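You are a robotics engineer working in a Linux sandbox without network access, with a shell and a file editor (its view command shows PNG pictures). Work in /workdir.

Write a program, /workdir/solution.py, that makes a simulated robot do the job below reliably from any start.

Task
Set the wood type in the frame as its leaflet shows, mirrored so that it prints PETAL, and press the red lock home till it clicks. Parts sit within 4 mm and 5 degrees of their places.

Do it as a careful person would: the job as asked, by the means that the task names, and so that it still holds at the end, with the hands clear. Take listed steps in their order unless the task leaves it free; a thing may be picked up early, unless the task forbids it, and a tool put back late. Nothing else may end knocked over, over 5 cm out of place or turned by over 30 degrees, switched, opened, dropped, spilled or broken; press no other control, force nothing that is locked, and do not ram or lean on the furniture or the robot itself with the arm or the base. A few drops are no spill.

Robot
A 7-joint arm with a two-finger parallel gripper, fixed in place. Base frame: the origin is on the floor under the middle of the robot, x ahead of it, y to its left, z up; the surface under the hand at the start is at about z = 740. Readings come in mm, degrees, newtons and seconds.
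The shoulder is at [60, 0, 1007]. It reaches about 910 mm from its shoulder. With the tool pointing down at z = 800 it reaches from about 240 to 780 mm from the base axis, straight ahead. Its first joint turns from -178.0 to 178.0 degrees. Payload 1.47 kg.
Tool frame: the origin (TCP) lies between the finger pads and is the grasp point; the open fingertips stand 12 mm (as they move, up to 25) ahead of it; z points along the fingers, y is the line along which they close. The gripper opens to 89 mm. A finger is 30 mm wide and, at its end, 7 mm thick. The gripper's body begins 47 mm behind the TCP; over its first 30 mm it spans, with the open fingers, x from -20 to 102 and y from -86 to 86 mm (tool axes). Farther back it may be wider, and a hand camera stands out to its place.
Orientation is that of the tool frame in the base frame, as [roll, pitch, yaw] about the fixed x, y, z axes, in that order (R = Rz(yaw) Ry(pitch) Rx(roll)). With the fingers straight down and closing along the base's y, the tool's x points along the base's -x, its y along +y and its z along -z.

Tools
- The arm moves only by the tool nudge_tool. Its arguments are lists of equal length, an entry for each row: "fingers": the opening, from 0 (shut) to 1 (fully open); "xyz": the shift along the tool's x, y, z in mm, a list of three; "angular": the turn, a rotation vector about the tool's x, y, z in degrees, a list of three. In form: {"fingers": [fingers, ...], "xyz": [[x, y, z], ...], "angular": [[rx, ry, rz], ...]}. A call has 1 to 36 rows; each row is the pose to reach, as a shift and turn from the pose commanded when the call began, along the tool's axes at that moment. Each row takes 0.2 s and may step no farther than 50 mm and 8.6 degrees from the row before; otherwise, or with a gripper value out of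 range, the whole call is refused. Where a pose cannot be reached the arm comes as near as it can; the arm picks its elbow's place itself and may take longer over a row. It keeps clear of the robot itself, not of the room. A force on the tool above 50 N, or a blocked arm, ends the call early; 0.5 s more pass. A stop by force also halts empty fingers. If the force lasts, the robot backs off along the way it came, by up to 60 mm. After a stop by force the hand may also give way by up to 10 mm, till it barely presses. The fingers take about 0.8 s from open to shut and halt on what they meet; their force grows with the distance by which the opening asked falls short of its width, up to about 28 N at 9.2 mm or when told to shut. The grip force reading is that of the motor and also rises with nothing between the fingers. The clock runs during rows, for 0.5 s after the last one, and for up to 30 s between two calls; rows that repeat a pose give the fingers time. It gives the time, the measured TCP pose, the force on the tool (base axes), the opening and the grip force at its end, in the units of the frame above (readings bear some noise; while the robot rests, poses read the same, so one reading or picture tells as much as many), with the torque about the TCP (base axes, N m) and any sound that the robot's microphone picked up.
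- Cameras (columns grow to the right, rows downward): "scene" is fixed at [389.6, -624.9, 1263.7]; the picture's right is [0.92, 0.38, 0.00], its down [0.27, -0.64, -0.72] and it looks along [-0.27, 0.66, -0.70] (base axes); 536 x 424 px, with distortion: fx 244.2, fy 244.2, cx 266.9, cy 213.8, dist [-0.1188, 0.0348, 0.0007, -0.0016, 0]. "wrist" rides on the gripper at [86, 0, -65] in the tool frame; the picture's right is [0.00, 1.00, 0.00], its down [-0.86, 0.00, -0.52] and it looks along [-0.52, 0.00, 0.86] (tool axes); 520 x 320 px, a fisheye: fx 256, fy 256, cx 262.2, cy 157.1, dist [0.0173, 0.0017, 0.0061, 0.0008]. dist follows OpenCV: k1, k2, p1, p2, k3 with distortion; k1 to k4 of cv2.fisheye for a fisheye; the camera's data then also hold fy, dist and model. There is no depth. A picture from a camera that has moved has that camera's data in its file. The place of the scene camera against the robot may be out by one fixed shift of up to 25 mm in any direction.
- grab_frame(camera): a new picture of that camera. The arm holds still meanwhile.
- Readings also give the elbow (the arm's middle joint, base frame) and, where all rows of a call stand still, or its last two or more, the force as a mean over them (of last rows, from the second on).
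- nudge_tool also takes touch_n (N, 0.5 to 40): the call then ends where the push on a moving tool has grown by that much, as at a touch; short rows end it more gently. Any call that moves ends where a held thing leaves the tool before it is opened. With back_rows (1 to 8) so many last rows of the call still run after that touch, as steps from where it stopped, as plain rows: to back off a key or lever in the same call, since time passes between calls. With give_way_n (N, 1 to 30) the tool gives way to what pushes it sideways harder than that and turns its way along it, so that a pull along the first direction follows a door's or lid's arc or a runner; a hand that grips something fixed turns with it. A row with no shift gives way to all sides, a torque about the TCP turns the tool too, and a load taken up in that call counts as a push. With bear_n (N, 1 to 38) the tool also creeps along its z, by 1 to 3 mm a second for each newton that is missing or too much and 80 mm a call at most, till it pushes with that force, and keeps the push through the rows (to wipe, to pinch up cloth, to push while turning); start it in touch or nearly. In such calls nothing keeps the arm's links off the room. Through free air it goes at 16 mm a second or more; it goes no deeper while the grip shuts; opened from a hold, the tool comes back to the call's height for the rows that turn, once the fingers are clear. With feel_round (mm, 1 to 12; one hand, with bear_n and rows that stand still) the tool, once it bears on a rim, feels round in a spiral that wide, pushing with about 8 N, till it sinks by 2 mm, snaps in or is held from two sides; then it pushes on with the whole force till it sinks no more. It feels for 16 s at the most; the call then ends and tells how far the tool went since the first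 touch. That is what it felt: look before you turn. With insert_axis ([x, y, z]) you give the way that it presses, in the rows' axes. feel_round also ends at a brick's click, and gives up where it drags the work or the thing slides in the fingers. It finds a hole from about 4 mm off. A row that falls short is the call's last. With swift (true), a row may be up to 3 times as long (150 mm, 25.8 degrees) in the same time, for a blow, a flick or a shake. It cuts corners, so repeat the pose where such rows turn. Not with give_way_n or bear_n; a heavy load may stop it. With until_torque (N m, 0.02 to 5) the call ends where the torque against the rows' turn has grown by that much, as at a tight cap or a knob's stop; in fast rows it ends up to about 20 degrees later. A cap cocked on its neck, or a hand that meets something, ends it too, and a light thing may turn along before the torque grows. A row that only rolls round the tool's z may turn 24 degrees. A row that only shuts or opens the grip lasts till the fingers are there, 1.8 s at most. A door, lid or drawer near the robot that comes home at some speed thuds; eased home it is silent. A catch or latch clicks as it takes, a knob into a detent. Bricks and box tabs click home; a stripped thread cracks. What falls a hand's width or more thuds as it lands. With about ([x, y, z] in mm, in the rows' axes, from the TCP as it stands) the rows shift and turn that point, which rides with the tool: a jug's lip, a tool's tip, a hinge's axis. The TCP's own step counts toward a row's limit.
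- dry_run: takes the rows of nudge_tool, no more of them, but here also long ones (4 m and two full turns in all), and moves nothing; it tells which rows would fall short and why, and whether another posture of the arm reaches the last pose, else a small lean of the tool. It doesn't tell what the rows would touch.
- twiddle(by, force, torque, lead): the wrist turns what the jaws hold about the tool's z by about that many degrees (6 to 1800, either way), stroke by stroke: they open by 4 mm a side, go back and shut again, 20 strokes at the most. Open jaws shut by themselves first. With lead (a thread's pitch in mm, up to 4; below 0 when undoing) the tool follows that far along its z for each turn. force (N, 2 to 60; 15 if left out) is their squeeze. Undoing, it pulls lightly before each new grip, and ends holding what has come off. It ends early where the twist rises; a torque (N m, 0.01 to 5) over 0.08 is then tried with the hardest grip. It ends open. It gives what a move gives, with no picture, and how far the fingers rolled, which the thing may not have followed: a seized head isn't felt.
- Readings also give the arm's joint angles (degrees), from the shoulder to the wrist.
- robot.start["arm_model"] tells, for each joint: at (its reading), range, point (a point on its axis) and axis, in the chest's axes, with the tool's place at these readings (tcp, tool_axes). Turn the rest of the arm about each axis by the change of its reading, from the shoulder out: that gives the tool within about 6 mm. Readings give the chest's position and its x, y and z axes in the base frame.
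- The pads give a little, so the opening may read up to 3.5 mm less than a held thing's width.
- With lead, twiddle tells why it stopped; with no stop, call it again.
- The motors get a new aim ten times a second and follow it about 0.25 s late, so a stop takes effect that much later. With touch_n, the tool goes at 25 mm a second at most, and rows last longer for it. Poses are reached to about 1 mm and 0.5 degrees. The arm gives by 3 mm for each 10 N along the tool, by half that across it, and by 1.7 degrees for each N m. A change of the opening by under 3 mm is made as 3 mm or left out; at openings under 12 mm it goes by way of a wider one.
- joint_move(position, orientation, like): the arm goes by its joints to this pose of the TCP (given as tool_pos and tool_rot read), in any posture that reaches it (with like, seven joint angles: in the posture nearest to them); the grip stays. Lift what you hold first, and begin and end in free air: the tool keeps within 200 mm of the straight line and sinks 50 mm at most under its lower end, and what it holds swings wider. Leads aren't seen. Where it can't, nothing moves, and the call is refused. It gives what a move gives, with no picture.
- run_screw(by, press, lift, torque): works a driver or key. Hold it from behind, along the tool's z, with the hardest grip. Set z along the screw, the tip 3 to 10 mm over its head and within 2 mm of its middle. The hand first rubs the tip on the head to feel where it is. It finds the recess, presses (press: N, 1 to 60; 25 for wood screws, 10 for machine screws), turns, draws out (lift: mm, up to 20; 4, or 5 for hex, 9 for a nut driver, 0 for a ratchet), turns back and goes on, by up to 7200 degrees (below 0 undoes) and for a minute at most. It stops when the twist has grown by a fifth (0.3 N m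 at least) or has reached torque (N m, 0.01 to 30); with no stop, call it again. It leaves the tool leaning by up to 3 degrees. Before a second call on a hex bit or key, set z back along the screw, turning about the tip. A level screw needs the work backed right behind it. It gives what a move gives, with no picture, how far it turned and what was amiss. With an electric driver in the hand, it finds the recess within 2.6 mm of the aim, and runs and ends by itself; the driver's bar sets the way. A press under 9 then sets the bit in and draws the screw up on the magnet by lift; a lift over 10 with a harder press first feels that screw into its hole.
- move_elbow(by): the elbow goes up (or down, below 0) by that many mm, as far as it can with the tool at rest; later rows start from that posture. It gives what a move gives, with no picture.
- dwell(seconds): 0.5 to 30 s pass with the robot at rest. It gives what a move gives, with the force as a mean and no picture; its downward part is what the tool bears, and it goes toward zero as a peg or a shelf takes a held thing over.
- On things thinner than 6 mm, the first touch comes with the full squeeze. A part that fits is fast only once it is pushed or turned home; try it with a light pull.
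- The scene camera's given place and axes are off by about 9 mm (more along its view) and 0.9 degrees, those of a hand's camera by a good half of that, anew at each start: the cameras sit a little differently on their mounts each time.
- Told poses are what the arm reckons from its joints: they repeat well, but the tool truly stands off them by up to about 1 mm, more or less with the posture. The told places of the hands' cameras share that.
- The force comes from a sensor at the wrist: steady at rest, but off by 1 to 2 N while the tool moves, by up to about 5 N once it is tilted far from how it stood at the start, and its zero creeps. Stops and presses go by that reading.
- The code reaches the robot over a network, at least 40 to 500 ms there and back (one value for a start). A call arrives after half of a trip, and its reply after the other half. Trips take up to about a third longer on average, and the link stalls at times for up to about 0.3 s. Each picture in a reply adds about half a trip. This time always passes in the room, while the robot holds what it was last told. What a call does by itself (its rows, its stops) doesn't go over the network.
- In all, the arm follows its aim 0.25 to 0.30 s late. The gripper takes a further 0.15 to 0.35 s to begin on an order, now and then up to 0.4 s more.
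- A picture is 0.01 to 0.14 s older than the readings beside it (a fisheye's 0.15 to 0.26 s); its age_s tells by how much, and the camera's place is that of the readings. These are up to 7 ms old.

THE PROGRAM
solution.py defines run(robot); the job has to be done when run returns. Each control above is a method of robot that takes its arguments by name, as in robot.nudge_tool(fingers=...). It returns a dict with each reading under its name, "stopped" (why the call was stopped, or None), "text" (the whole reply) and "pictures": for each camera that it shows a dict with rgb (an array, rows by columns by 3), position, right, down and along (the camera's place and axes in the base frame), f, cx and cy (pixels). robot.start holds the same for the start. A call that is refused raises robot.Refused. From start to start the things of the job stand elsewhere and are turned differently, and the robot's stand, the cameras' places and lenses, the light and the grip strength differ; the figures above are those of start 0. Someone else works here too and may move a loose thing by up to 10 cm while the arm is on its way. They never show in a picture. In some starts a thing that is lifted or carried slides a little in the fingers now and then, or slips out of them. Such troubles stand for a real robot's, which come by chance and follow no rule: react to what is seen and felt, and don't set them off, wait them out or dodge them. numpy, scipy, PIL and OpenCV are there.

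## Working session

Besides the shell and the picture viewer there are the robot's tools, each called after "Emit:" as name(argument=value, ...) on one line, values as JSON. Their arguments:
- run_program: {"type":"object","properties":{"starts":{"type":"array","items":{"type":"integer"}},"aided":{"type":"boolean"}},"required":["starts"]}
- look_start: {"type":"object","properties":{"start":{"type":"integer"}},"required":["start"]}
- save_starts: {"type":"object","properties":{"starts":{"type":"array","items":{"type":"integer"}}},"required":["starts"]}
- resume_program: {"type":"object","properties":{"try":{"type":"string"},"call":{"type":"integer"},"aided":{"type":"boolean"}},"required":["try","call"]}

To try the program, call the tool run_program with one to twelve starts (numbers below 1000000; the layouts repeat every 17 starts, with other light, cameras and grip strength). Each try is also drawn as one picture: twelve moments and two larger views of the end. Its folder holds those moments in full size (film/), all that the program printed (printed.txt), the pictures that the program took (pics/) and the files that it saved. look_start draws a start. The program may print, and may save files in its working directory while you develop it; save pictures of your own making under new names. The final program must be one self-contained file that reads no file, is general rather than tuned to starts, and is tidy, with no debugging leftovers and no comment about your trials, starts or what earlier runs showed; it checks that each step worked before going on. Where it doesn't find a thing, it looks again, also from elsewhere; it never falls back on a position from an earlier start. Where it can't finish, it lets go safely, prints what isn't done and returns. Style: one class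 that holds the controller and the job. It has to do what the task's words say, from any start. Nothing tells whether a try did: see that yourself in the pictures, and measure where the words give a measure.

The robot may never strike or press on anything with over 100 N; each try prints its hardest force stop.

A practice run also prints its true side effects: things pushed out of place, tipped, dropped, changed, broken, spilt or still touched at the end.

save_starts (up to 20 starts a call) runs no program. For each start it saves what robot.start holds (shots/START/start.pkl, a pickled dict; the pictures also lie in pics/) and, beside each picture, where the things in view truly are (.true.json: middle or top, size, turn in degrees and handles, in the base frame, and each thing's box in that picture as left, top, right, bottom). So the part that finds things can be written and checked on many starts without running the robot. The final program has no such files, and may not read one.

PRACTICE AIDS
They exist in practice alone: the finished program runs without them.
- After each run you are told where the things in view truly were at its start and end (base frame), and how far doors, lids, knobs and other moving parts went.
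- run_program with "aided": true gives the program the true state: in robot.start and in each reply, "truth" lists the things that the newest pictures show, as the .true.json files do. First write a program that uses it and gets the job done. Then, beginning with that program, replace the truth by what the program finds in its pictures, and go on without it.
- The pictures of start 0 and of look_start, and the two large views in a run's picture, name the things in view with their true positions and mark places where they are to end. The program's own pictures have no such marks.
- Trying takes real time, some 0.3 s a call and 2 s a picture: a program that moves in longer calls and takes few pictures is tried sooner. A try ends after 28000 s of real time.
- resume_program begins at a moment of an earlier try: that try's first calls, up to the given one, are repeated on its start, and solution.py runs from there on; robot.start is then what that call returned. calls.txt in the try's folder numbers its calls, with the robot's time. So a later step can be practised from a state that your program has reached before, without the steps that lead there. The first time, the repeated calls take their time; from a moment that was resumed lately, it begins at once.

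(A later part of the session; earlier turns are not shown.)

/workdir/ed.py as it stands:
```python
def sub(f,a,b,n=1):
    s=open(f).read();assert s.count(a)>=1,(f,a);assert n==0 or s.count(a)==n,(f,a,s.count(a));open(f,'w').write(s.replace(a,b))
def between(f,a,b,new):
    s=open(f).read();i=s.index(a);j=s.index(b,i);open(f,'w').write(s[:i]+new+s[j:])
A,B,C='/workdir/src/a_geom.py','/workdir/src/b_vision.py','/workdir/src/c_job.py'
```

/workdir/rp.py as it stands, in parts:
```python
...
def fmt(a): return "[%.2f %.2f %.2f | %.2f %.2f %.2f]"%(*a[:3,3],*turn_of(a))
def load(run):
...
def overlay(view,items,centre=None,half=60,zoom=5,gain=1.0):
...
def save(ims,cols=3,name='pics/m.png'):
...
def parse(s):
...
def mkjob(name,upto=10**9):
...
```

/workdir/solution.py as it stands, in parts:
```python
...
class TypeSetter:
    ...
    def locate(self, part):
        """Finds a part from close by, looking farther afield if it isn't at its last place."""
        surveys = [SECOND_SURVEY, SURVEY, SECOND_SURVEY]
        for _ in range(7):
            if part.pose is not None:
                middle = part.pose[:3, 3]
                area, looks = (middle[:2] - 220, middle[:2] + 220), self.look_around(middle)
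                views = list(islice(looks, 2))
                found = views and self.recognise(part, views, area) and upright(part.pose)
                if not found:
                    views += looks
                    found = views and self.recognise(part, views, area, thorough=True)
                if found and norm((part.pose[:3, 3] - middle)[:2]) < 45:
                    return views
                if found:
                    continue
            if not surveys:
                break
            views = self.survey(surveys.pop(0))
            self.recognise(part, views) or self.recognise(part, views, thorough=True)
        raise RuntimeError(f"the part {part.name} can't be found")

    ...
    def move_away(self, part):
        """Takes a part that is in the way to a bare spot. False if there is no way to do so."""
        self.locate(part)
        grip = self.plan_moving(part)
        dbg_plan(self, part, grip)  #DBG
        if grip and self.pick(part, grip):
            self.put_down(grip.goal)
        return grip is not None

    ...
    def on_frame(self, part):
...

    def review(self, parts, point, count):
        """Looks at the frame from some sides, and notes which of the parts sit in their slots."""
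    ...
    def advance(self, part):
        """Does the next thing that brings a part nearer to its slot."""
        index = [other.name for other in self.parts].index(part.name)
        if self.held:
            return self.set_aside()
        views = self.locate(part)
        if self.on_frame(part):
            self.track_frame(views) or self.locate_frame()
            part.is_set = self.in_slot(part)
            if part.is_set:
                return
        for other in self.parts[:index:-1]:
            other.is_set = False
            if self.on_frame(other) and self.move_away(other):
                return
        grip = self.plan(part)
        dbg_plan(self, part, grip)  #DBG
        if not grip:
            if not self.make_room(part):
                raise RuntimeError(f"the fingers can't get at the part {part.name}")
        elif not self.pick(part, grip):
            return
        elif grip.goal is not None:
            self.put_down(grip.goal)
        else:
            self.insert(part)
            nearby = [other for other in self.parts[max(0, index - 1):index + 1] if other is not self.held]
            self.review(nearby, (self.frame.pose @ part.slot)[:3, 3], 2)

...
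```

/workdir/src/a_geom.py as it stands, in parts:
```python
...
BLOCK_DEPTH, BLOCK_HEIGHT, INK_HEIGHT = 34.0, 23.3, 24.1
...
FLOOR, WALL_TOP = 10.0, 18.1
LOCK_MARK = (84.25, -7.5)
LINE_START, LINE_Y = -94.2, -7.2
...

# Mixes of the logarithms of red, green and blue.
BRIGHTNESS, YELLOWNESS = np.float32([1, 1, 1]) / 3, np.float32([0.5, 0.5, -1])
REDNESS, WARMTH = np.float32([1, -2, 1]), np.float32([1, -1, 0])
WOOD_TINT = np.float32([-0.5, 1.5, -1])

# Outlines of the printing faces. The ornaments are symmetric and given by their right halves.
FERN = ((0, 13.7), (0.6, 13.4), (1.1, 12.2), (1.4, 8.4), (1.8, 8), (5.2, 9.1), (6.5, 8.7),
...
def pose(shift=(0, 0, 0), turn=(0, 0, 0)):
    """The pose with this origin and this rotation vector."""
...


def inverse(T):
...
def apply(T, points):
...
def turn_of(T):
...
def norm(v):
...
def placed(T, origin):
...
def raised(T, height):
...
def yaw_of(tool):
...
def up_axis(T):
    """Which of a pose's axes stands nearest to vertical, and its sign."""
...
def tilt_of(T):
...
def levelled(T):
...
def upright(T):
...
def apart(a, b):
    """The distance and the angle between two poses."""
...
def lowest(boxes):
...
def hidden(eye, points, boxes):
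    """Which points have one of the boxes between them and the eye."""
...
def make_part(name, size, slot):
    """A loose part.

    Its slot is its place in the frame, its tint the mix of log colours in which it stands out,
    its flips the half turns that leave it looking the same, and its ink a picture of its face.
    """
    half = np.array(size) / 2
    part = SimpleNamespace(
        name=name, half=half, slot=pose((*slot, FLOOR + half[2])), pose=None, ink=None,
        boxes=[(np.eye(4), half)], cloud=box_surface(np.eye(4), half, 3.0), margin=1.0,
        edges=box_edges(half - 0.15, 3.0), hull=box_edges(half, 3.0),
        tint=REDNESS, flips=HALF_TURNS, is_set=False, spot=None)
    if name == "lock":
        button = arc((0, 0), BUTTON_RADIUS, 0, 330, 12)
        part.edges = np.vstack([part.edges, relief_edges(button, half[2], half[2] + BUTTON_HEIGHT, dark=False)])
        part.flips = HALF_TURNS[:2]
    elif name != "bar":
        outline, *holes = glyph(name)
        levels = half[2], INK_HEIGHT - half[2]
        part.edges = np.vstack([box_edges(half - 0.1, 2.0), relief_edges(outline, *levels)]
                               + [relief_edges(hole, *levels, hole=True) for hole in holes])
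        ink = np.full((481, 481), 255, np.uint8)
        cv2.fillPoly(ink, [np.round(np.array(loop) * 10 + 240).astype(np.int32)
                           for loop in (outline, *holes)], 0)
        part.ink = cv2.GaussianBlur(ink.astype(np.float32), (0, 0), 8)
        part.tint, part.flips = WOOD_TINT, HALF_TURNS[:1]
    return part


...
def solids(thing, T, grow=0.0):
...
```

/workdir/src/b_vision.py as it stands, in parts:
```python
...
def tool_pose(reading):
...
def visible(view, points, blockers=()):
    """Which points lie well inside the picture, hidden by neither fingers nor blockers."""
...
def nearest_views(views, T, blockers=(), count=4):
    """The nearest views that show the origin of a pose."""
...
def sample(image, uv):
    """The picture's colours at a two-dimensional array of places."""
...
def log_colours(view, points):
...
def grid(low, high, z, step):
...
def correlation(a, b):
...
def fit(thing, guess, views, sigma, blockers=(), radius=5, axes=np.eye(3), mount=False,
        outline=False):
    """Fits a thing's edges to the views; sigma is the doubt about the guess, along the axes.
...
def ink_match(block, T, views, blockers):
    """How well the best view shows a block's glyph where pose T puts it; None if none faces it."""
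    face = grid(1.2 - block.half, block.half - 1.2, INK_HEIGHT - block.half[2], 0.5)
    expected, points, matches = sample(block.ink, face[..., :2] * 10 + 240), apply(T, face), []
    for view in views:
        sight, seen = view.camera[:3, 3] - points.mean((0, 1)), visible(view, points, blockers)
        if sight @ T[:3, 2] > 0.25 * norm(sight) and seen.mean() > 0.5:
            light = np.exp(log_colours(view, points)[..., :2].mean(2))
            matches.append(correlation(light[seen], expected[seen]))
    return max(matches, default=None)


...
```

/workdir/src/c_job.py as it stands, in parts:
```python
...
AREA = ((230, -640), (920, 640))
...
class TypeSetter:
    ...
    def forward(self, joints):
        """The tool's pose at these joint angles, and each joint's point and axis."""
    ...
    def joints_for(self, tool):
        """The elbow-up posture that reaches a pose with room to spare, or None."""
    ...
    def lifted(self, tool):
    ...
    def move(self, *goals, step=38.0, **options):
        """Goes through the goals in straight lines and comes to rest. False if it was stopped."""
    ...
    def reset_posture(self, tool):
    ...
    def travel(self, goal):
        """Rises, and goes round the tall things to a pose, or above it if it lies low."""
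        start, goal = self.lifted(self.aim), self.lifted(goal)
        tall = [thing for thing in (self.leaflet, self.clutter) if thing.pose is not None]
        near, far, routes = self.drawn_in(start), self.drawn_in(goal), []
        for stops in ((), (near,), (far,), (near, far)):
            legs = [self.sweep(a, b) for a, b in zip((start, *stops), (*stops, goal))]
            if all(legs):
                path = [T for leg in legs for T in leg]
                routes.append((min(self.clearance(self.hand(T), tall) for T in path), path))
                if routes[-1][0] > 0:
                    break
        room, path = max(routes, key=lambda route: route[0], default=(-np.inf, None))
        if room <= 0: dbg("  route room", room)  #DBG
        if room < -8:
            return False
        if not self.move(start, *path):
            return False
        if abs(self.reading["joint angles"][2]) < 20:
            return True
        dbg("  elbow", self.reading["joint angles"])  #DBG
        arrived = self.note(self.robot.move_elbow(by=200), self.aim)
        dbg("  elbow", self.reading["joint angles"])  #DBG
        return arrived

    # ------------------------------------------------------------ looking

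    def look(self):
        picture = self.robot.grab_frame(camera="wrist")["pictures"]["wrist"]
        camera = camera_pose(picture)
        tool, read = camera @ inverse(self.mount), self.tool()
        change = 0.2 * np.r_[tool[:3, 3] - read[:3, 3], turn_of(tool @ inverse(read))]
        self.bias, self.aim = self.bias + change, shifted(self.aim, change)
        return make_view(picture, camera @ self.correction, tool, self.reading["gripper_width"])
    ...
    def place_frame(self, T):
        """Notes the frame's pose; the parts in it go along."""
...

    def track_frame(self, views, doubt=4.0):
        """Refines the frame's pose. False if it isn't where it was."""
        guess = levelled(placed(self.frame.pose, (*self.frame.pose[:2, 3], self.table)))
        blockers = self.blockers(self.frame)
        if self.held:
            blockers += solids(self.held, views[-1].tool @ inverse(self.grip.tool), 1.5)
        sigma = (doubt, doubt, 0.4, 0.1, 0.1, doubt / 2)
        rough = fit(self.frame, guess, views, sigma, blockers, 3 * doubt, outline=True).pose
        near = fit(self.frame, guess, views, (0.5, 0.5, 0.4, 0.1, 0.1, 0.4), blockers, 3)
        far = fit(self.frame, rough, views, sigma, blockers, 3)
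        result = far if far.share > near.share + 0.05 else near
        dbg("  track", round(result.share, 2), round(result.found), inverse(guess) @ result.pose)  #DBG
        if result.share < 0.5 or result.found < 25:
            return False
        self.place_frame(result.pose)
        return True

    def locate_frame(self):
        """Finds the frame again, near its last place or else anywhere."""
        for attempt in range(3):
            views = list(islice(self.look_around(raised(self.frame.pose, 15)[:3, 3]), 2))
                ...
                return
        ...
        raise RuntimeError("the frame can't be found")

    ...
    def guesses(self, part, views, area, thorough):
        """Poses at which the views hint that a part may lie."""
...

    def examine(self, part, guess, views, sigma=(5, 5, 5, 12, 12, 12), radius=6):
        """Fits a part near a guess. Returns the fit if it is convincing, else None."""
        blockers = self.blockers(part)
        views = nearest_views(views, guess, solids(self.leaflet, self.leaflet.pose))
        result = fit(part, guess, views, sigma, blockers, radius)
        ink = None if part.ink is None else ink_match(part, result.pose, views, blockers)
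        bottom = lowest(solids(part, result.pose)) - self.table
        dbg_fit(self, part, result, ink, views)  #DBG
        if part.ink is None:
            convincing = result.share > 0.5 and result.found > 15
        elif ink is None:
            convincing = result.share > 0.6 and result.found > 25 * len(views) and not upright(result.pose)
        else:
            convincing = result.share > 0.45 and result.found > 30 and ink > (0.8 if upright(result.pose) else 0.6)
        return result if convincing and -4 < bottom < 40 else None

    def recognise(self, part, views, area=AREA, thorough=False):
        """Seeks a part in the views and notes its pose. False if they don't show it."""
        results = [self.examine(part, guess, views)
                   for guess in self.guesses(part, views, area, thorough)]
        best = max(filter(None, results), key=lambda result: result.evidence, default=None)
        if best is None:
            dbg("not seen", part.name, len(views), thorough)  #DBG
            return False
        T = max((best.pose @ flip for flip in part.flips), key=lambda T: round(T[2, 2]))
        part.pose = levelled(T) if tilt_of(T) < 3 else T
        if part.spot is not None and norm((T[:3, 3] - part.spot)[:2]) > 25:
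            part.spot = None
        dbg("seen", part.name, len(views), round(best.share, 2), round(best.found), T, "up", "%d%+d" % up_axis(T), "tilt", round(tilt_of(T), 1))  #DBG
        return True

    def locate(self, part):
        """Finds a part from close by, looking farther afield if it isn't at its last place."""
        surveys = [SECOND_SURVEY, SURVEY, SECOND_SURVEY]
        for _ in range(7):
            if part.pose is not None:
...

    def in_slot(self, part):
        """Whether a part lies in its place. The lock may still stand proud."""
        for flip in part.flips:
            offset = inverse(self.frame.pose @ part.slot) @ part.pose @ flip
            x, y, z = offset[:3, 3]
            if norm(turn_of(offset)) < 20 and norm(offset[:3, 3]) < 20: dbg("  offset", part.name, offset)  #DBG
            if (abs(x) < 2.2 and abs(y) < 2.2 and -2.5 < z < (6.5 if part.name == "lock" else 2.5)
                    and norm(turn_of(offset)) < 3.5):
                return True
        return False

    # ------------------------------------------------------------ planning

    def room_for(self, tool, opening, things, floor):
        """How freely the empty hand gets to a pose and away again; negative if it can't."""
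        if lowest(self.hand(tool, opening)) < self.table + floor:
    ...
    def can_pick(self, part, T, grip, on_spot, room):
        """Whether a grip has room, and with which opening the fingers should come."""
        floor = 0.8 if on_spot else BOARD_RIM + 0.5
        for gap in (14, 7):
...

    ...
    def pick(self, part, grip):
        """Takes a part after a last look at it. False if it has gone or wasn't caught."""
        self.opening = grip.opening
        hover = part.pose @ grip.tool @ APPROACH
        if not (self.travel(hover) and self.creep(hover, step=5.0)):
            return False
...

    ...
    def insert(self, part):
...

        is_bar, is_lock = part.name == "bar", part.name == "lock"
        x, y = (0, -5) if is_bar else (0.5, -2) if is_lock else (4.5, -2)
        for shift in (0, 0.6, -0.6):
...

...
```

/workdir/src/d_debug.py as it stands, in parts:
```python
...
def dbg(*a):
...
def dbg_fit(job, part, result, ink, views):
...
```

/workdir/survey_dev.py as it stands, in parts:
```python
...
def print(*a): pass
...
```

```bash
cd /workdir; python3 - <<'E'
from ed import *
sub(A,"LOCK_MARK = (84.25, -7.5)","LOCK_MARK = (85.3, -7.5)")
sub(C,"(0.5, -2) if is_lock","(-0.6, -2) if is_lock")
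E
cat > t1.py <<'E'
from rp import *
name=sys.argv[1]
s,C,run=load(name)
L=[l for l in open(run+'/log.txt')]
T0=mkjob(name,int([l for l in L if 'calib' in l][-1].split()[0])).frame.pose@pose((-.2,0,0))
for i,l in enumerate(L):
    w=l.split()
    if w[2]!='track': continue
    n=int(w[0]);job=mkjob(name,n-1)
    single='held' in L[i-1]
    ns=[k for k in range(n-9,n+1) if C[k][0]=='grab_frame'][-(1 if single else 2):]
    views=job.V(*ns)
    # set parts at their slots as blockers
    bl=[b for p in job.parts if p.is_set for b in solids(p,T0@p.slot)]+solids(job.leaflet,job.leaflet.pose)
    if single:
        nm=[x for x in L[:i] if ' grip ' in x][-1].split()[3]
        F=[f for f in pickle.load(open(run+'/fits.pkl','rb')) if f[0]==n and f[1]==nm][0]
        bl+=solids(job.P[nm],F[2],1.5)
    out=[]
    for dx in (-3,-1.5,0,1.5,3):
        r=fit(job.frame,T0@pose((dx,0,0)),views,(1,1,0.4,0.1,0.1,0.5),bl,3)
        o=inverse(T0)@r.pose
        out.append('%5.1f(%3.0f)'%(o[0,3],r.found))
    print(n,len(views),' '.join(out),'y %.1f z %.1f'%(o[1,3],o[2,3]))
E
python3 t1.py 011_start35
```

```text
60 1  -2.5(196)  -2.4(214)   0.2(194)   0.8(206)   1.0(185) y -0.1 z 0.7
62 1  -3.0(189)  -2.3(227)   0.4(164)   0.9(180)   3.2(144) y -0.2 z 0.7
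70 2  -1.6(433)   0.1(610)   0.1(607)   0.2(607)   2.1(452) y -0.2 z 0.2
82 1  -3.0(118)  -1.5(119)   0.4(113)   1.3(121)   2.3(119) y 0.3 z 0.7
84 1  -3.0( 90)  -1.5( 90)  -0.0( 92)   1.5( 91)   3.0( 92) y 0.5 z 0.8
92 2  -2.7(349)  -1.2(377)   0.4(454)   0.5(454)   3.1(342) y -0.1 z -0.7
124 1  -3.0(123)  -1.5(126)  -0.0(126)   1.5(124)   3.0(123) y 0.2 z 0.7
126 1  -2.8( 99)  -0.4( 98)   1.0(102)   1.4(101)   1.8(104) y 0.3 z 0.8
134 2  -2.6(361)   0.1(371)   0.3(394)   0.6(395)   1.1(342) y -0.1 z -0.4
147 1  -3.8(121)  -1.5(121)  -0.0(119)   1.5(117)   3.0(122) y 0.0 z 0.4
149 1  -2.7( 91)   0.4(101)   1.1( 99)   1.6( 98)   2.0( 98) y 0.5 z 0.8
157 2  -3.1(305)   0.4(441)   0.5(439)   0.5(438)   2.4(290) y 0.3 z 0.5
183 1  -2.9(135)   0.2(191)   0.3(192)   0.3(192)   3.7(154) y 0.2 z 0.8
185 1  -3.0(104)   0.0(152)   0.1(149)   2.3(128)   3.5(125) y 0.1 z 0.7
193 2  -3.0(310)   0.1(471)   0.1(471)   0.1(472)   2.3(346) y 0.0 z -0.2
225 1  -3.2(124)  -0.2(164)   0.2(182)   1.3(150)   2.5(156) y 0.2 z 0.6
227 1  -3.2( 87)  -0.4(117)   0.1(138)   1.7(107)   3.0( 96) y 0.2 z 0.6
235 2  -1.7(355)  -0.2(486)  -0.1(487)   0.0(408)   3.0(334) y 0.2 z 0.4
248 1  -2.3(107)  -0.3(181)  -0.3(180)   1.7(140)   2.4(149) y 0.1 z 0.5
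250 1  -3.4( 68)  -0.3(157)  -0.2(165)   2.2(125)   2.4(118) y 0.2 z 0.5
258 2  -2.5(319)  -0.4(469)  -0.1(533)   0.0(532)   2.5(401) y 0.1 z 0.5
262 2  -1.8(306)  -0.1(471)  -0.0(468)   0.1(430)   2.7(344) y 0.2 z 0.6
301 1  -3.4(111)  -0.3(171)   0.1(177)   1.3(141)   2.6(146) y -0.1 z 0.7
303 1  -3.2( 81)  -0.4(119)   0.0(136)   2.0(103)   2.5( 93) y 0.2 z 0.7
311 2  -2.8(271)   0.1(449)   0.2(449)   0.9(359)   2.6(289) y -0.1 z -0.1
319 2  -2.6(325)  -0.5(471)  -0.2(502)   0.6(345)   2.4(404) y 0.1 z 0.2
331 1  -3.3( 85)  -0.3(180)  -0.2(182)   2.8(160)   2.8(160) y -0.1 z 0.3
333 1  -3.6( 66)  -0.5(124)  -0.4(124)   2.6( 88)   3.1( 99) y -0.0 z 0.3
341 2  -3.5(284)  -0.3(473)  -0.2(473)   1.6(315)   2.4(330) y -0.1 z 0.4
352 2  -3.3(311)   0.1(442)   0.2(442)   0.2(440)   0.9(341) y 0.2 z -0.3
417 1  -2.9( 89)  -0.7(124)  -0.6(125)   1.8( 99)   2.0( 91) y -0.3 z 0.5
419 1  -1.8( 76)  -1.4( 78)  -1.1( 79)   1.4( 77)   3.0( 76) y -0.4 z 0.8
427 2  -1.7(232)  -1.0(278)  -1.0(279)  -0.8(283)   2.0(208) y 0.1 z 0.5
445 2  -2.5(262)  -0.1(300)   0.2(314)   0.2(316)   0.3(321) y 0.2 z 0.4
```

```bash
cd /workdir; cat > t1.py <<'E'
from rp import *
job=mkjob('011_start35',60)
for name in ('011_start35','010_start17','010_start22'):
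  s,C,run=load(name);seen=0
  for n,c in enumerate(C):
    if c and isinstance(c[2],dict) and 'joint angles' in c[2]:
        q=np.array(c[2]['joint angles'])
        if abs(q[2])>40 and n>seen+25:
            seen=n
            T=job.forward(q)[0];g=job.joints_for(T)
            if g is None: print(n,q,'none');continue
            P=[job.forward(q+a*(g-q))[0] for a in np.linspace(0,1,21)]
            d=np.array([p[:3,3]-T[:3,3] for p in P])
            print(n,q.round(),g.round(),'dev',d.min(0).round(),d.max(0).round(),'ang %.1f'%max(apart(T,p)[1] for p in P))
s,C,run=load('011_start35')
print([ (c[1],c[2]['text']) for c in C[1:3]][0])
E
python3 t1.py
```

```text
103 [ 46.   6. -43. 139. -18.  35.  94.] [  3.   4.   0. 139. -25.  36.  98.] dev [-2.  0. -3.] [0. 0. 0.] ang 0.5
204 [ 99.  15. -99. 154. -38.   5.  76.] [ -2.  -1.   0. 150. -70.  17. 100.] dev [-27.  -0. -50.] [ 0. 13.  0.] ang 8.4
371 [ -45.    8.   43.  137.   -9.   38. -138.] [  -2.    6.    0.  137.    0.   37. -145.] dev [-2. -0. -4.] [0. 0. 0.] ang 0.7
429 [ 30.  42. -45.  98.  35.  55. 139.] [ -7.  32.   0. 100.   0.  48. 161.] dev [-15.  -5. -25.] [0. 0. 0.] ang 4.1
26 [ 51.  28. -46. 119. -18.  50. 115.] [  9.  21.   0. 117. -41.  59. 130.] dev [-10.  -1. -20.] [0. 1. 0.] ang 3.1
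291 [-18.  37.  46. 102. -32.  55.  66.] [ 21.  28.   0. 103.  -0.  49.  45.] dev [-14.  -1. -24.] [0. 1. 0.] ang 3.8
318 [ -5. -33.  64. 138.  34.  62.  63.] [ 64. -14.   0. 140.   0.  53.  90.] dev [-5. -0. -0.] [ 0.  4. 39.] ang 4.5
350 [ 18.  36.  40.  84. -24.  69. 104.] [48. 30.  0. 85. -0. 65. 90.] dev [ -6.  -2. -17.] [0. 0. 0.] ang 2.3
391 [ 55. -18. -46. 155. -20.  39. -30.] [ 12. -13.   0. 156.  -0.  37. -45.] dev [-0. -1. -0.] [3. 0. 8.] ang 1.0
417 [  89.   -8. -120.  137.  -11.   39.  143.] [-32.   4.   0. 137.   0.  38. 134.] dev [ -0. -12.  -1.] [10.  0. 39.] ang 5.4
444 [122. -68. -70. 135. -60.  88. -43.] [ 32. -14.   0. 140.   0.  53. -90.] dev [-11. -32.  -0.] [  5.   0. 114.] ang 11.0
471 [152. -75. -83.  80. -76.  99. -55.] [ 20.  30.   0.  85.   0.  65. -90.] dev [-116. -135.   -0.] [ 17.  39. 430.] ang 38.3
26 [ 51.  30. -46. 116. -17.  50. 114.] [  9.  23.   0. 114. -41.  59. 130.] dev [-11.  -1. -21.] [0. 1. 0.] ang 3.3
({'position': [382.45827653944184, 201.46932040861785, 965.0], 'orientation': [180.0, 0.0, 122.0], 'like': [32.00408528456883, -16.939593335921764, 0.0, 134.73269372362722, -0.001436708629388169, 62.210230170355665, -89.99002076963538]}, 'time_s: 2.1\ntool_pos: [382.3, 201.1, 965.0]\ntool_rot: [180.0, 0.1, 122.0]\ncontact_force: [-0.4, -0.1, -0.2]\nft_torque: [0.03, -0.06, 0.0]\ngripper_width: 88.7\ngrip_force: 0.1\njoint angles: [31.0, -17.0, 1.0, 134.7, 0.2, 62.2, -90.2]\nelbow: [28.8, -17.0, 1302.9]\nchest position: [0.2, 0.1, 1007.3]\nchest axes: [[1.0, 0.0, 0.0], [0.0, 1.0, 0.0], [0.0, 0.0, 1.0]]')
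```

```bash
cd /workdir; cat > t1.py <<'E'
from rp import *
job=mkjob('011_start35',250);F=job.frame.pose
for n in list(range(227,233))+list(range(250,257)):
    c=job.C[n]
    if c[0]=='grab_frame': continue
    r=c[2];T=inverse(F)@tool_pose(r)
    print(n,c[0],len(c[1].get('xyz',[])),c[1].get('fingers',[0])[0],T[:3,3],round(yaw_of(T),1),F[:3,:3].T@r['contact_force'],r['ft_torque'],r['gripper_width'],r['grip_force'],r['time_s'])
E
python3 t1.py
```

```text
228 nudge_tool 16 0.2733333333333334 [27.45 -5.66 52.05] -180.0 [-0.38 -0.33 -0.2 ] [-0.03, -0.08, 0.0] 34.0 23.0 492.4
229 nudge_tool 8 0.2733333333333334 [22.94 -6.63 52.06] -180.0 [ 0.37 -0.18 -0.4 ] [0.01, -0.05, -0.01] 34.0 23.2 494.8
230 nudge_tool 3 0.45666666666666667 [22.96 -6.53 52.06] -180.0 [-0.08 -0.39 -0.2 ] [0.0, -0.08, -0.01] 41.1 0.1 496.5
231 nudge_tool 7 0.45666666666666667 [23.03 -6.44 78.06] -180.0 [-0.18 -0.37 -0.2 ] [-0.02, -0.09, -0.02] 41.1 0.1 498.7
232 nudge_tool 9 0.99 [16.84 -6.32 89.67] -147.4 [-0.04 -0.2   0.  ] [-0.01, -0.04, -0.01] 87.6 0.1 502.1
251 nudge_tool 16 0.2733333333333334 [45.43 -5.77 51.72] -179.8 [ 0.06 -0.22 -0.  ] [0.03, -0.07, -0.02] 34.0 23.3 540.7
252 nudge_tool 8 0.2733333333333334 [41.6  -6.47 51.73] -179.8 [ 1.88 -0.3  -0.2 ] [-0.04, -0.08, -0.03] 34.0 23.6 543.1
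253 nudge_tool 3 0.45666666666666667 [40.75 -5.67 51.53] -179.8 [-0.06 -0.29 -0.1 ] [0.01, -0.06, -0.01] 41.1 0.1 544.7
254 nudge_tool 7 0.45666666666666667 [40.95 -5.91 77.53] -179.8 [-0.02 -0.1  -0.5 ] [0.01, -0.04, -0.02] 41.1 0.1 546.9
255 nudge_tool 9 0.99 [36.62 -5.69 89.84] -149.6 [-0.12 -0.08 -0.2 ] [-0.02, -0.04, -0.02] 88.4 0.0 550.3
```

```bash
cd /workdir; grep -n "LOCK_MARK = \|if is_lock else (4.5" src/*.py; cat > t1.py <<'E'
from rp import *
job=mkjob('011_start34',104)
F=pickle.load(open('runs/011_start34/fits.pkl','rb'))
def ink2(block,T,views,mix):
    face = grid(1.2 - block.half, block.half - 1.2, INK_HEIGHT - block.half[2], 0.5)
    expected, points, matches = sample(block.ink, face[..., :2] * 10 + 240), apply(T, face), []
    for view in views:
        seen=visible(view,points)
        if seen.mean()>.5: matches.append(round(correlation((np.exp(log_colours(view,points))@mix)[seen],expected[seen]),2))
    return matches
for n in (104,111,118):
    T=[f for f in F if f[0]==n][0][2]
    print([ink2(job.P['fern'],T,job.V(n),m) for m in ((1,1,0),(1,0,-.5),(1,0,-.8),(1,.5,-1),(1,0,-1))])
E
python3 t1.py
```

```text
src/a_geom.py:28:LOCK_MARK = (85.3, -7.5)
src/c_job.py:646:        x, y = (0, -5) if is_bar else (-0.6, -2) if is_lock else (4.5, -2)
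[[0.75], [0.93], [0.92], [0.94], [0.84]]
[[0.76], [0.93], [0.91], [0.94], [0.84]]
[[0.74], [0.93], [0.92], [0.94], [0.83]]
```

```bash
cd /workdir; cat > t1.py <<'E'
from rp import *
def ink2(block,T,views,mix):
    face = grid(1.2 - block.half, block.half - 1.2, INK_HEIGHT - block.half[2], 0.5)
    expected, points, matches = sample(block.ink, face[..., :2] * 10 + 240), apply(T, face), []
    for view in views:
        seen=visible(view,points)
        if seen.mean()>.5: matches.append(correlation((np.exp(log_colours(view,points))@mix)[seen],expected[seen]))
    return max(matches,default=np.nan)
for name in ('010_start17','010_start22','011_start35','011_start34'):
    s,C,run=load(name);job=mkjob(name,60);R=[]
    for l in open(run+'/log.txt'):
        w=l.split()
        if w[2]=='seen' and w[4]=='2' and w[3] not in('bar','lock') and '2+1' in l:
            n=int(w[0]);T=parse(re.findall(r'\[.*?\]',l)[0])
            V=job.V(*[k for k in range(n-9,n+1) if C[k][0]=='grab_frame'][-2:])
            for v in V: R.append([ink2(job.P[w[3]],T,[v],m) for m in ((1,1,0),(1,0,-.5),(1,.5,-.8))])
    R=np.array(R);print(name,len(R),np.nanmin(R,0),np.nanmedian(R,0))
E
python3 t1.py
```

```text
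010_start17 28 [0.9  0.91 0.92] [0.96 0.98 0.97]
010_start22 36 [0.9  0.93 0.93] [0.95 0.97 0.97]
011_start35 32 [0.93 0.94 0.94] [0.95 0.98 0.97]
011_start34 138 [0.8  0.84 0.84] [0.9  0.95 0.95]
```

```bash
cd /workdir; python3 - <<'E'
from ed import *
sub(A,"WOOD_TINT = np.float32([-0.5, 1.5, -1])\n","WOOD_TINT = np.float32([-0.5, 1.5, -1])\nWITHOUT_GLARE = np.float32([1, 0, -0.5])\n")
sub(A,"# Mixes of the logarithms of red, green and blue.","# Mixes of red, green and blue.")
sub(B,"light = np.exp(log_colours(view, points)[..., :2].mean(2))\n            matches","light = np.exp(log_colours(view, points)) @ WITHOUT_GLARE\n            matches")
sub(A,"is_set=False, spot=None)","is_set=False, spot=None, tried=[])")
between(C,"        if not self.move(start, *path):\n            return False\n        if abs(","    # ------------------------------------------------------------ looking",
'''        return self.straighten() and self.move(start, *path) and self.straighten()

    def straighten(self):
        """Brings the elbow back up if it has wandered aside."""
        if abs(self.reading["joint angles"][2]) < 35:
            return True
        here = self.lifted(self.aim)
        above = raised(here, 45)
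        dbg("  elbow", self.reading["joint angles"])  #DBG
        if self.joints_for(above) is None:
            return True
        return self.move(here, above) and self.reset_posture(above) and self.move(here)

''')
between(C,"    def track_frame(","    def locate_frame(",'''    def track_frame(self, views):
        """Refines the frame's pose. False if it isn't where it was.

        One view tells little about where the frame lies lengthwise, and leaves that as it is.
        """
        guess = levelled(placed(self.frame.pose, (*self.frame.pose[:2, 3], self.table)))
        blockers, sigma = self.blockers(self.frame), (4, 4, 0.4, 0.1, 0.1, 2)
        if self.held:
            blockers += solids(self.held, views[-1].tool @ inverse(self.grip.tool), 1.5)
        rough = fit(self.frame, guess, views, sigma, blockers, 12, outline=True).pose
        near = fit(self.frame, guess, views, (0.5, 0.5, 0.4, 0.1, 0.1, 0.4), blockers, 3)
        far = fit(self.frame, rough, views, sigma, blockers, 3)
        result = far if far.share > near.share + 0.05 else near
        change = inverse(guess) @ result.pose
        dbg("  track", round(result.share, 2), round(result.found), change)  #DBG
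        if result.share < 0.5 or result.found < 25:
            return False
        if len(views) == 1:
            if abs(change[0, 3]) > 4 or abs(change[1, 3]) > 3:
                return False
            change[0, 3] = 0
        self.place_frame(guess @ change)
        return True

''')
between(C,"    def examine(","    def locate(",'''    def examine(self, part, guess, views, sigma=(5, 5, 5, 12, 12, 12), radius=6):
        """Fits a part near a guess. Returns the fit if the part's edges are there, else None."""
        views = nearest_views(views, guess, solids(self.leaflet, self.leaflet.pose))
        result = fit(part, guess, views, sigma, self.blockers(part), radius)
        result.views, bottom = views, lowest(solids(part, result.pose)) - self.table
        dbg_fit(self, part, result, None, views)  #DBG
        return result if result.share > 0.47 and result.found > 15 and -4 < bottom < 40 else None

    def is_genuine(self, part, result):
        """Whether a fit shows this very part: a block must bear its glyph, unless that is hidden."""
        if part.ink is None:
            return True
        match = ink_match(part, result.pose, result.views, self.blockers(part))
        if match is None:
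            return (result.share > 0.6 and result.found > 25 * len(result.views)
                    and not upright(result.pose))
        return result.found > 30 and match > (0.8 if upright(result.pose) else 0.6)

    def recognise(self, part, views, area=AREA, thorough=False):
        """Seeks a part in the views and notes its pose. False if they don't show it."""
        results = [self.examine(part, guess, views)
                   for guess in self.guesses(part, views, area, thorough)]
        best = max((result for result in results if result and self.is_genuine(part, result)),
                   key=lambda result: result.evidence, default=None)
        if best is None:
            dbg("not seen", part.name, len(views), thorough)  #DBG
            return False
        T = max((best.pose @ flip for flip in part.flips), key=lambda T: round(T[2, 2]))
        part.pose = levelled(T) if tilt_of(T) < 3 else T
        if part.spot is not None and norm((T[:3, 3] - part.spot)[:2]) > 25:
            part.spot = None
        dbg("seen", part.name, len(views), round(best.share, 2), round(best.found), T, "up", "%d%+d" % up_axis(T), "tilt", round(tilt_of(T), 1))  #DBG
        return True

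''')
between(C,"    def in_slot(","    # ------------------------------------------------------------ planning",'''    def in_slot(self, part):
        """Whether a part lies in its place and leaves room for the next. The lock may stand proud."""
        play = 1.8 if part is self.parts[-2] else 3.2
        proud = 6.5 if part.name == "lock" else 3.0
        for flip in part.flips:
            offset = inverse(self.frame.pose @ part.slot) @ part.pose @ flip
            (x, y, z), turn = offset[:3, 3], turn_of(offset)
            end = x + part.half[1] * abs(offset[0, 1])
            if norm(turn) < 20 and norm(offset[:3, 3]) < 20: dbg("  offset", part.name, offset)  #DBG
            if (-3.5 < x and end < play and abs(y) < 2.2 and -2.5 < z < proud
                    and norm(turn[:2]) < 4 and abs(turn[2]) < 7):
                return True
        return False

''')
sub(C,'''        """Whether a grip has room, and with which opening the fingers should come."""
''','''        """Whether a grip has room and hasn't failed twice; notes how far the fingers should open."""
        if sum(max(apart(T @ grip.tool, tool)) < 7 for tool in part.tried) > 1:
            return False
''')
sub(C,'''        self.opening = grip.opening
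        hover =''','''        self.opening = grip.opening
        part.tried.append(part.pose @ grip.tool)
        hover =''')
E
cat > t1.py <<'E'
from rp import *
job=mkjob('011_start34',97)
F=pickle.load(open('runs/011_start34/fits.pkl','rb'))
f=[f for f in F if f[0]==97][0];print(f[1],fmt(f[2]),f[3:])
ims=[]
for v in job.V(95,97):
    ims.append(overlay(v,[(job.P['bar'],f[2],(0,255,0)),(job.P['bar'],job.frame.pose@job.P['bar'].slot,(255,0,0))],None,zoom=3,gain=1.6)[:800])
save(ims,cols=1)
E
python3 t1.py
```

```text
bar [563.60 -34.78 760.49 | -1.15 -1.68 92.58] (np.float64(0.9316986141585036), np.float64(258.0805170536041), None)
```

View /workdir/pics/m.png

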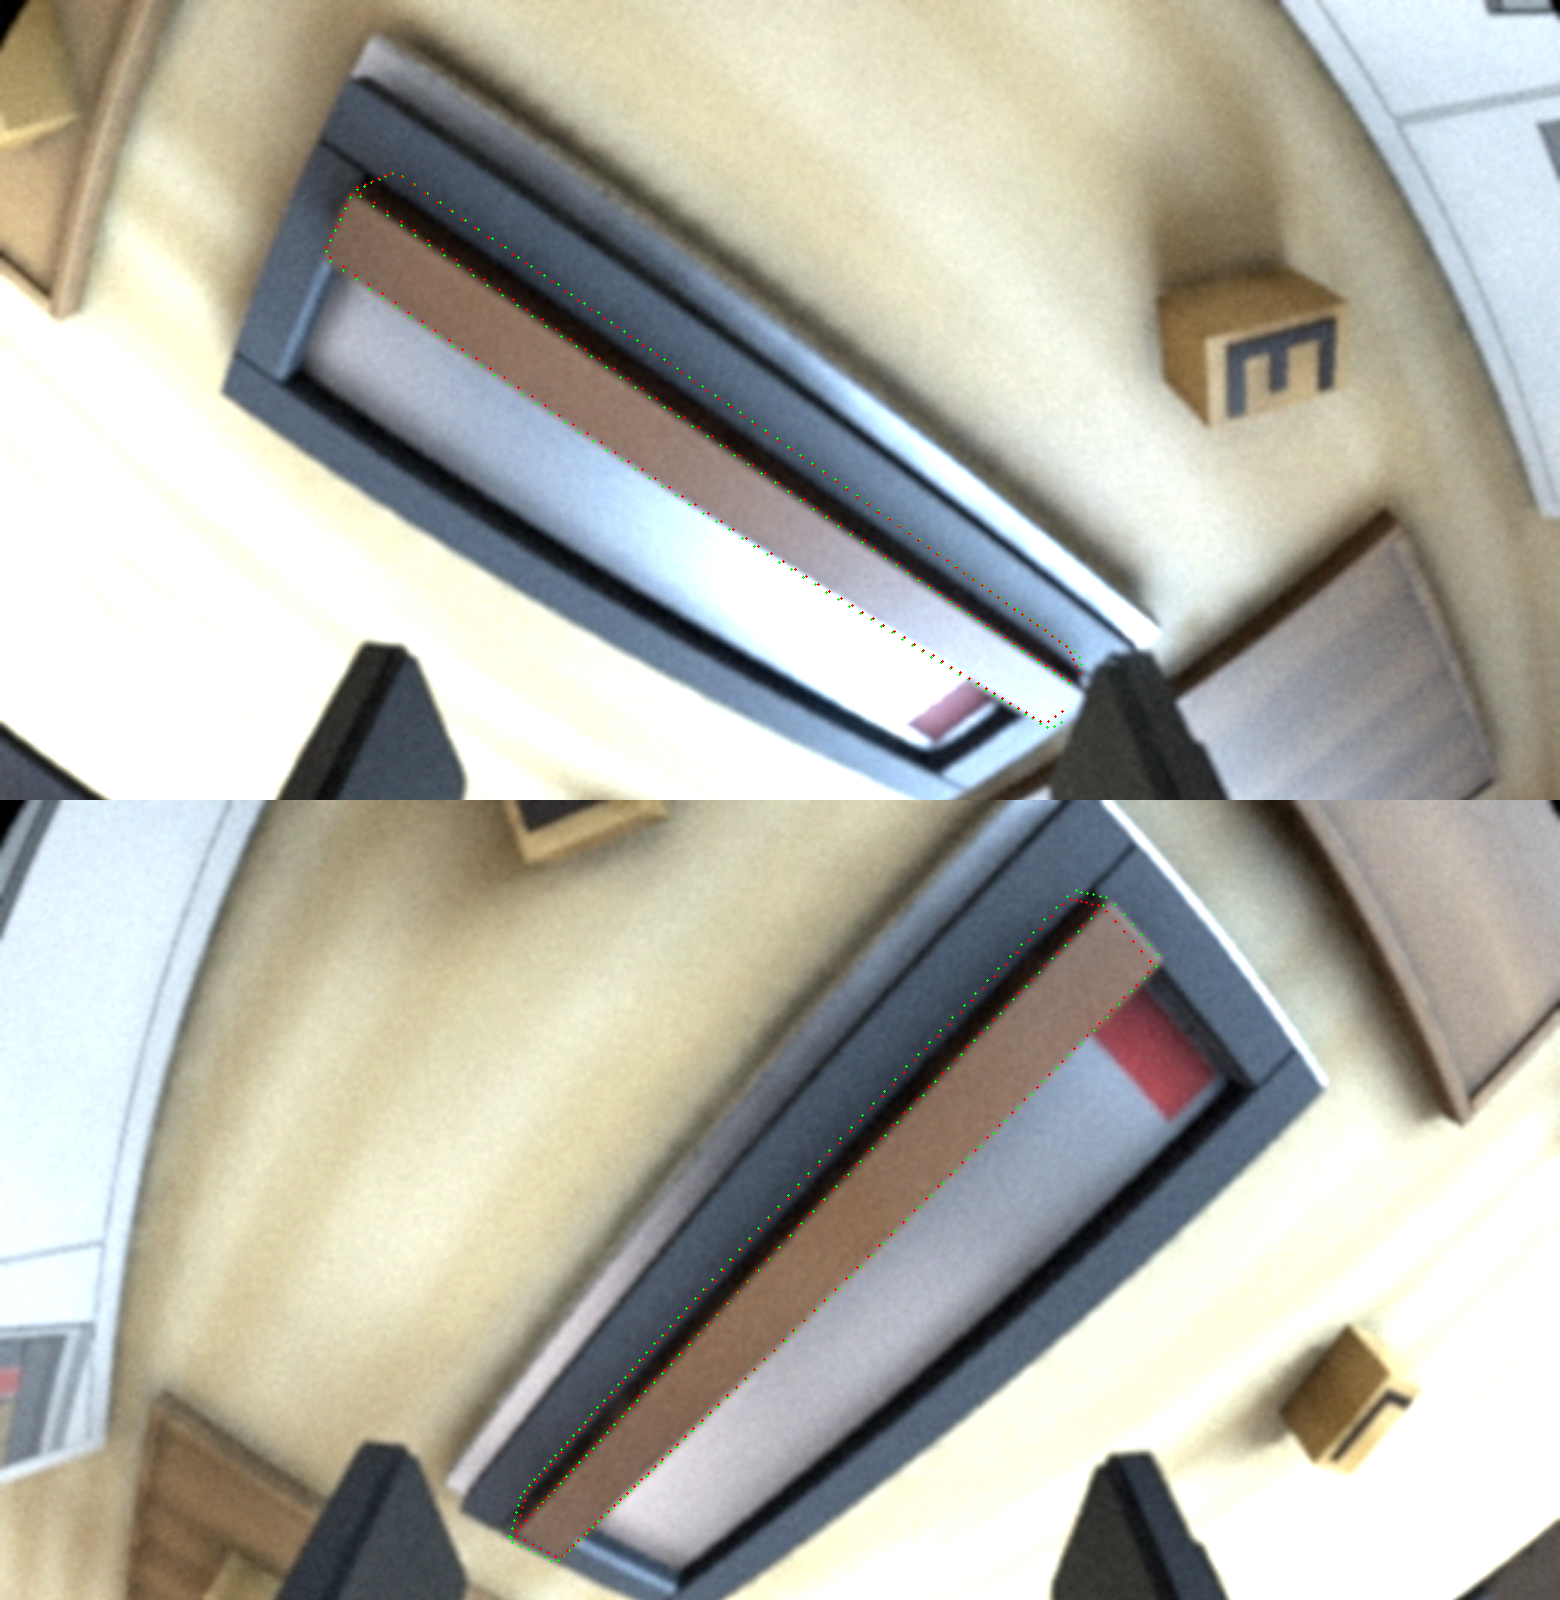

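```bash
cd /workdir; python3 - <<'E'
from ed import *
sub(C,'''        views = self.locate(part)
        if self.on_frame(part):
            self.track_frame(views) or self.locate_frame()
            part.is_set = self.in_slot(part)
            if part.is_set:
''','''        self.locate(part)
        if self.on_frame(part):
            self.review([part], part.pose[:3, 3], 4)
            if part.is_set:
''')
sub(C,"                    return views\n                if found:","                    return\n                if found:")
E
./build.sh; python3 -c "import ast;ast.parse(open('solution.py').read())"; cat build.sh
```

```text
1625 solution.py
#!/bin/bash
# build.sh [final]
cd /workdir
if [ "$1" = final ]; then cat src/a_geom.py src/b_vision.py src/c_job.py | grep -v '#DBG' > solution.py
else cat src/a_geom.py src/b_vision.py src/c_job.py src/d_debug.py > solution.py; fi
python3 -m py_compile solution.py && wc -l solution.py
```

Emit:
run_program(starts=[37,38])

```text
start 37: the program ran to its end; ended at 1129 s after 509 calls; force stops 0; side effects: none; picture: runs/012_start37/film.png
truly, at the start (base frame, mm): type frame middle [590.0, 32.0, 749.0], turned -29.0 degrees; fern ornament block middle [573.0, -260.0, 758.0], turned -90.0 degrees; letter l block middle [678.0, -120.0, 752.0], turned -4.0 degrees; letter a block middle [605.0, 359.0, 758.0], turned -87.0 degrees; letter t block middle [807.0, 303.0, 752.0], turned -28.0 degrees; letter e block middle [744.0, -249.0, 752.0], turned -52.0 degrees; letter p block middle [567.0, 286.0, 758.0], turned -87.0 degrees; tulip ornament block middle [629.0, 250.0, 758.0], turned -132.0 degrees; spacing bar middle [663.0, -260.0, 754.0], turned -90.0 degrees; red spring lock middle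 [365.0, -246.0, 749.0], turned -168.0 degrees; type lock board middle [618.0, -260.0, 744.0], turned -90.0 degrees
truly, at the end (base frame, mm): type frame middle [590.0, 32.0, 749.0], turned -29.0 degrees; fern ornament block middle [517.0, 64.0, 762.0], turned -29.0 degrees; letter l block middle [538.0, 52.0, 762.0], turned -29.0 degrees; letter a block middle [558.0, 41.0, 762.0], turned -29.0 degrees; letter t block middle [581.0, 28.0, 762.0], turned -29.0 degrees; letter e block middle [600.0, 18.0, 762.0], turned -29.0 degrees; letter p block middle [619.0, 8.0, 762.0], turned -29.0 degrees; tulip ornament block middle [640.0, -4.0, 762.0], turned -29.0 degrees; spacing bar middle [598.0, 48.0, 758.0], turned -29.0 degrees; red spring lock middle [661.0, -15.0, 761.0], turned -29.0 degrees; type block board middle [602.0, 289.0, 744.0], turned -87.0 degrees; type setting leaflet middle [854.0, 38.0, 873.0], turned -90.0 degrees; type lock board middle [618.0, -260.0, 744.0], turned -90.0 degrees
The line is set and locked.

start 38: the program ran to its end; ended at 873 s after 380 calls; force stops 0; side effects: none; picture: runs/012_start38/film.png
truly, at the start (base frame, mm): type frame middle [623.0, -22.0, 749.0], turned 78.0 degrees; fern ornament block middle [578.0, -283.0, 758.0], turned -77.0 degrees; letter l block middle [784.0, 268.0, 752.0], turned -33.0 degrees; letter a block middle [601.0, 305.0, 758.0], turned 31.0 degrees; letter t block middle [652.0, 411.0, 752.0], turned -106.0 degrees; letter e block middle [471.0, -132.0, 752.0], turned 41.0 degrees; letter p block middle [570.0, 225.0, 758.0], turned -90.0 degrees; tulip ornament block middle [642.0, 197.0, 758.0], turned 47.0 degrees; spacing bar middle [660.0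, -295.0, 754.0], turned -90.0 degrees; red spring lock middle [445.0, -417.0, 749.0], turned -149.0 degrees; type block board middle [615.0, 225.0, 744.0], turned -90.0 degrees
truly, at the end (base frame, mm): type frame middle [623.0, -22.0, 749.0], turned 78.0 degrees; fern ornament block middle [614.0, -102.0, 762.0], turned 78.0 degrees; letter l block middle [618.0, -77.0, 762.0], turned 78.0 degrees; letter a block middle [624.0, -55.0, 762.0], turned 78.0 degrees; letter t block middle [629.0, -30.0, 762.0], turned 78.0 degrees; letter e block middle [634.0, -8.0, 762.0], turned 78.0 degrees; letter p block middle [638.0, 13.0, 762.0], turned 77.0 degrees; tulip ornament block middle [642.0, 36.0, 762.0], turned 77.0 degrees; spacing bar middle [605.0, -19.0, 758.0], turned -102.0 degrees; red spring lock middle [647.0, 59.0, 761.0], turned 78.0 degrees; type block board middle [615.0, 225.0, 744.0], turned -90.0 degrees; type lock board middle [615.0, -295.0, 744.0], turned -90.0 degrees; type setting leaflet middle [858.0, -77.0, 873.0], turned -89.0 degrees
The line is set and locked.
```

```bash
cd /workdir; python3 sm.py 012; grep -c elbow runs/012*/log.txt; grep -h -E "offset" runs/012_start37/log.txt | tail -9; grep -h "seen" runs/012_start37/log.txt | head -12
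```

```text
== 012_start37 The line is set and locked.
STOP@44:f/6.3 calib 0.9 
50 bar:set held@58 0.93[-1.3 0.1 -1.3 | -0.1 3.4 -0.3] dn0.6[0.7 -4.4 1.5] 
72 fern:set STOP@79:left/29.4 LOST@79 fern [535.7 34.6 829.6] ['stopped REVIEW@83 not in slot fern False unseen:fern@87 
100 fern:put 
120 fern:put lean25 
139 fern:put lean25 STOP@147:left/78.0 LOST@147 fern [369.4 -70.9 835.8] ['stopped unseen:fern@151 
167 fern:put lean15 
189 fern:put lean25 
208 fern:put lean25 STOP@218:f/1.6 
227 fern:set STOP@238:f/0.3 dn0.5[4.7 0.1 0.5] 
249 L:set dn0.3[4.7 0.7 0.3] 
271 A:set dn0.4[5. 0.6 0.8] 
293 T:put lean42 STOP@303:f/1.2 
309 T:set dn0.3[4.4 0.3 0.1] 
334 E:put lean15 STOP@343:f/2.1 
349 E:set dn0.4[4.3 -0.2 0.6] 
371 P:set gone@374 P 
382 P:set dn0.5[4.6 0.8 1.2] 
404 tulip:set dn0.4[3.9 0.4 0.7] 
439 lock:put STOP@449:f/2.9 
459 lock:put lean25 
477 lock:set dn0.5[-0.3 0.1 1.1] STOP@497:f/1.9 press14 None press26 snap STOP@500:short/17.1 
END 509 calls 1129 s
== 012_start38 The line is set and locked.
STOP@44:f/6.8 calib 0.86 
50 bar:set dn0.6[0.2 -5.6 1.5] 
72 fern:set dn0.3[4.3 -0.1 0.5] 
94 L:put lean27 
109 L:set dn0.3[4.3 0.6 0.3] 
135 A:set dn0.4[5.2 0.4 0.6] 
157 T:put lean15 STOP@166:f/3.2 
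172 T:set dn0.4[4.8 0.2 0.9] 
194 E:set held@202 0.85[0.3 -0.0 -2.7 | 0.2 -1.4 0.1] dn0.4[4.8 0.4 0.8] 
216 P:set dn0.3[4.8 -0.3 0.5] 
239 tulip:set dn0.3[4.4 -0.1 0.3] 
280 lock:put STOP@287:left/346.6 LOST@287 lock [ 488.2 -331.5 823.2] 
310 lock:put 
330 lock:put lean25 
346 lock:set track@356 0.95[-1.7 -0.1 0.7 | 0.0 -0.0 -0.0] dn0.5[-0.8 -0.4 1.3] lock(0.4,-0.3,2.0) press14 None press26 None press38 snap STOP@370:short/21.9 
END 380 calls 872 s
runs/012_start37/log.txt:7
runs/012_start38/log.txt:7
508  1126   offset bar [0.3 -0.3 -0.0 | -0.1 -0.0 -0.2]
508  1126   offset fern [-0.6 0.1 0.1 | 0.1 0.9 0.4]
508  1126   offset L [-0.5 -0.1 0.2 | 0.4 0.5 -0.5]
508  1126   offset A [-0.4 -0.5 0.2 | -0.5 0.7 -0.7]
508  1126   offset T [-0.4 -1.0 0.2 | -0.2 0.9 -0.8]
508  1126   offset E [0.3 -0.7 0.1 | -0.2 -0.3 -0.1]
508  1126   offset P [0.8 -0.3 0.1 | 0.1 -1.0 0.0]
508  1126   offset tulip [0.4 -0.8 0.2 | -0.2 0.6 -0.6]
508  1126   offset lock [0.3 -0.6 0.2 | 0.4 -0.3 0.1]
 46    81 seen bar 11 0.72 446 [661.1 -260.9 754.8 | -0.9 -0.7 89.8] up 2+1 tilt 1.0
 46    81 seen fern 11 0.73 437 [571.2 -260.6 758.1 | -0.4 -0.1 -89.7] up 2+1 tilt 0.4
 46    81 seen L 11 0.74 295 [677.3 -121.3 752.8 | 0.4 -3.7 -3.4] up 2+1 tilt 3.7
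 46    81 seen A 11 0.9 425 [605.5 357.9 758.5 | 0.4 0.3 -87.5] up 2+1 tilt 0.5
 46    81 seen T 11 0.88 130 [808.0 300.6 751.8 | -1.4 -0.4 -29.8] up 2+1 tilt 1.4
 46    81 seen E 11 0.89 306 [742.6 -250.4 752.2 | 0.2 0.9 -51.9] up 2+1 tilt 0.8
 46    81 seen P 11 0.79 430 [567.5 285.9 758.5 | 1.8 -1.4 -87.3] up 2+1 tilt 2.1
 46    81 seen tulip 11 0.72 411 [628.5 249.2 758.3 | 4.2 -0.6 -132.0] up 2+1 tilt 3.3
 46    81 seen lock 11 0.83 207 [363.9 -244.8 749.4 | -8.0 90.2 11.3] up 0-1 tilt 2.2
 50   102 seen bar 2 0.83 284 [662.0 -259.5 753.9 | -0.4 -0.9 89.8] up 2+1 tilt 0.9
 72   146 seen fern 2 0.93 322 [571.9 -260.1 757.4 | -0.1 -0.1 -90.1] up 2+1 tilt 0.1
 87   174 not seen fern 2 False
```

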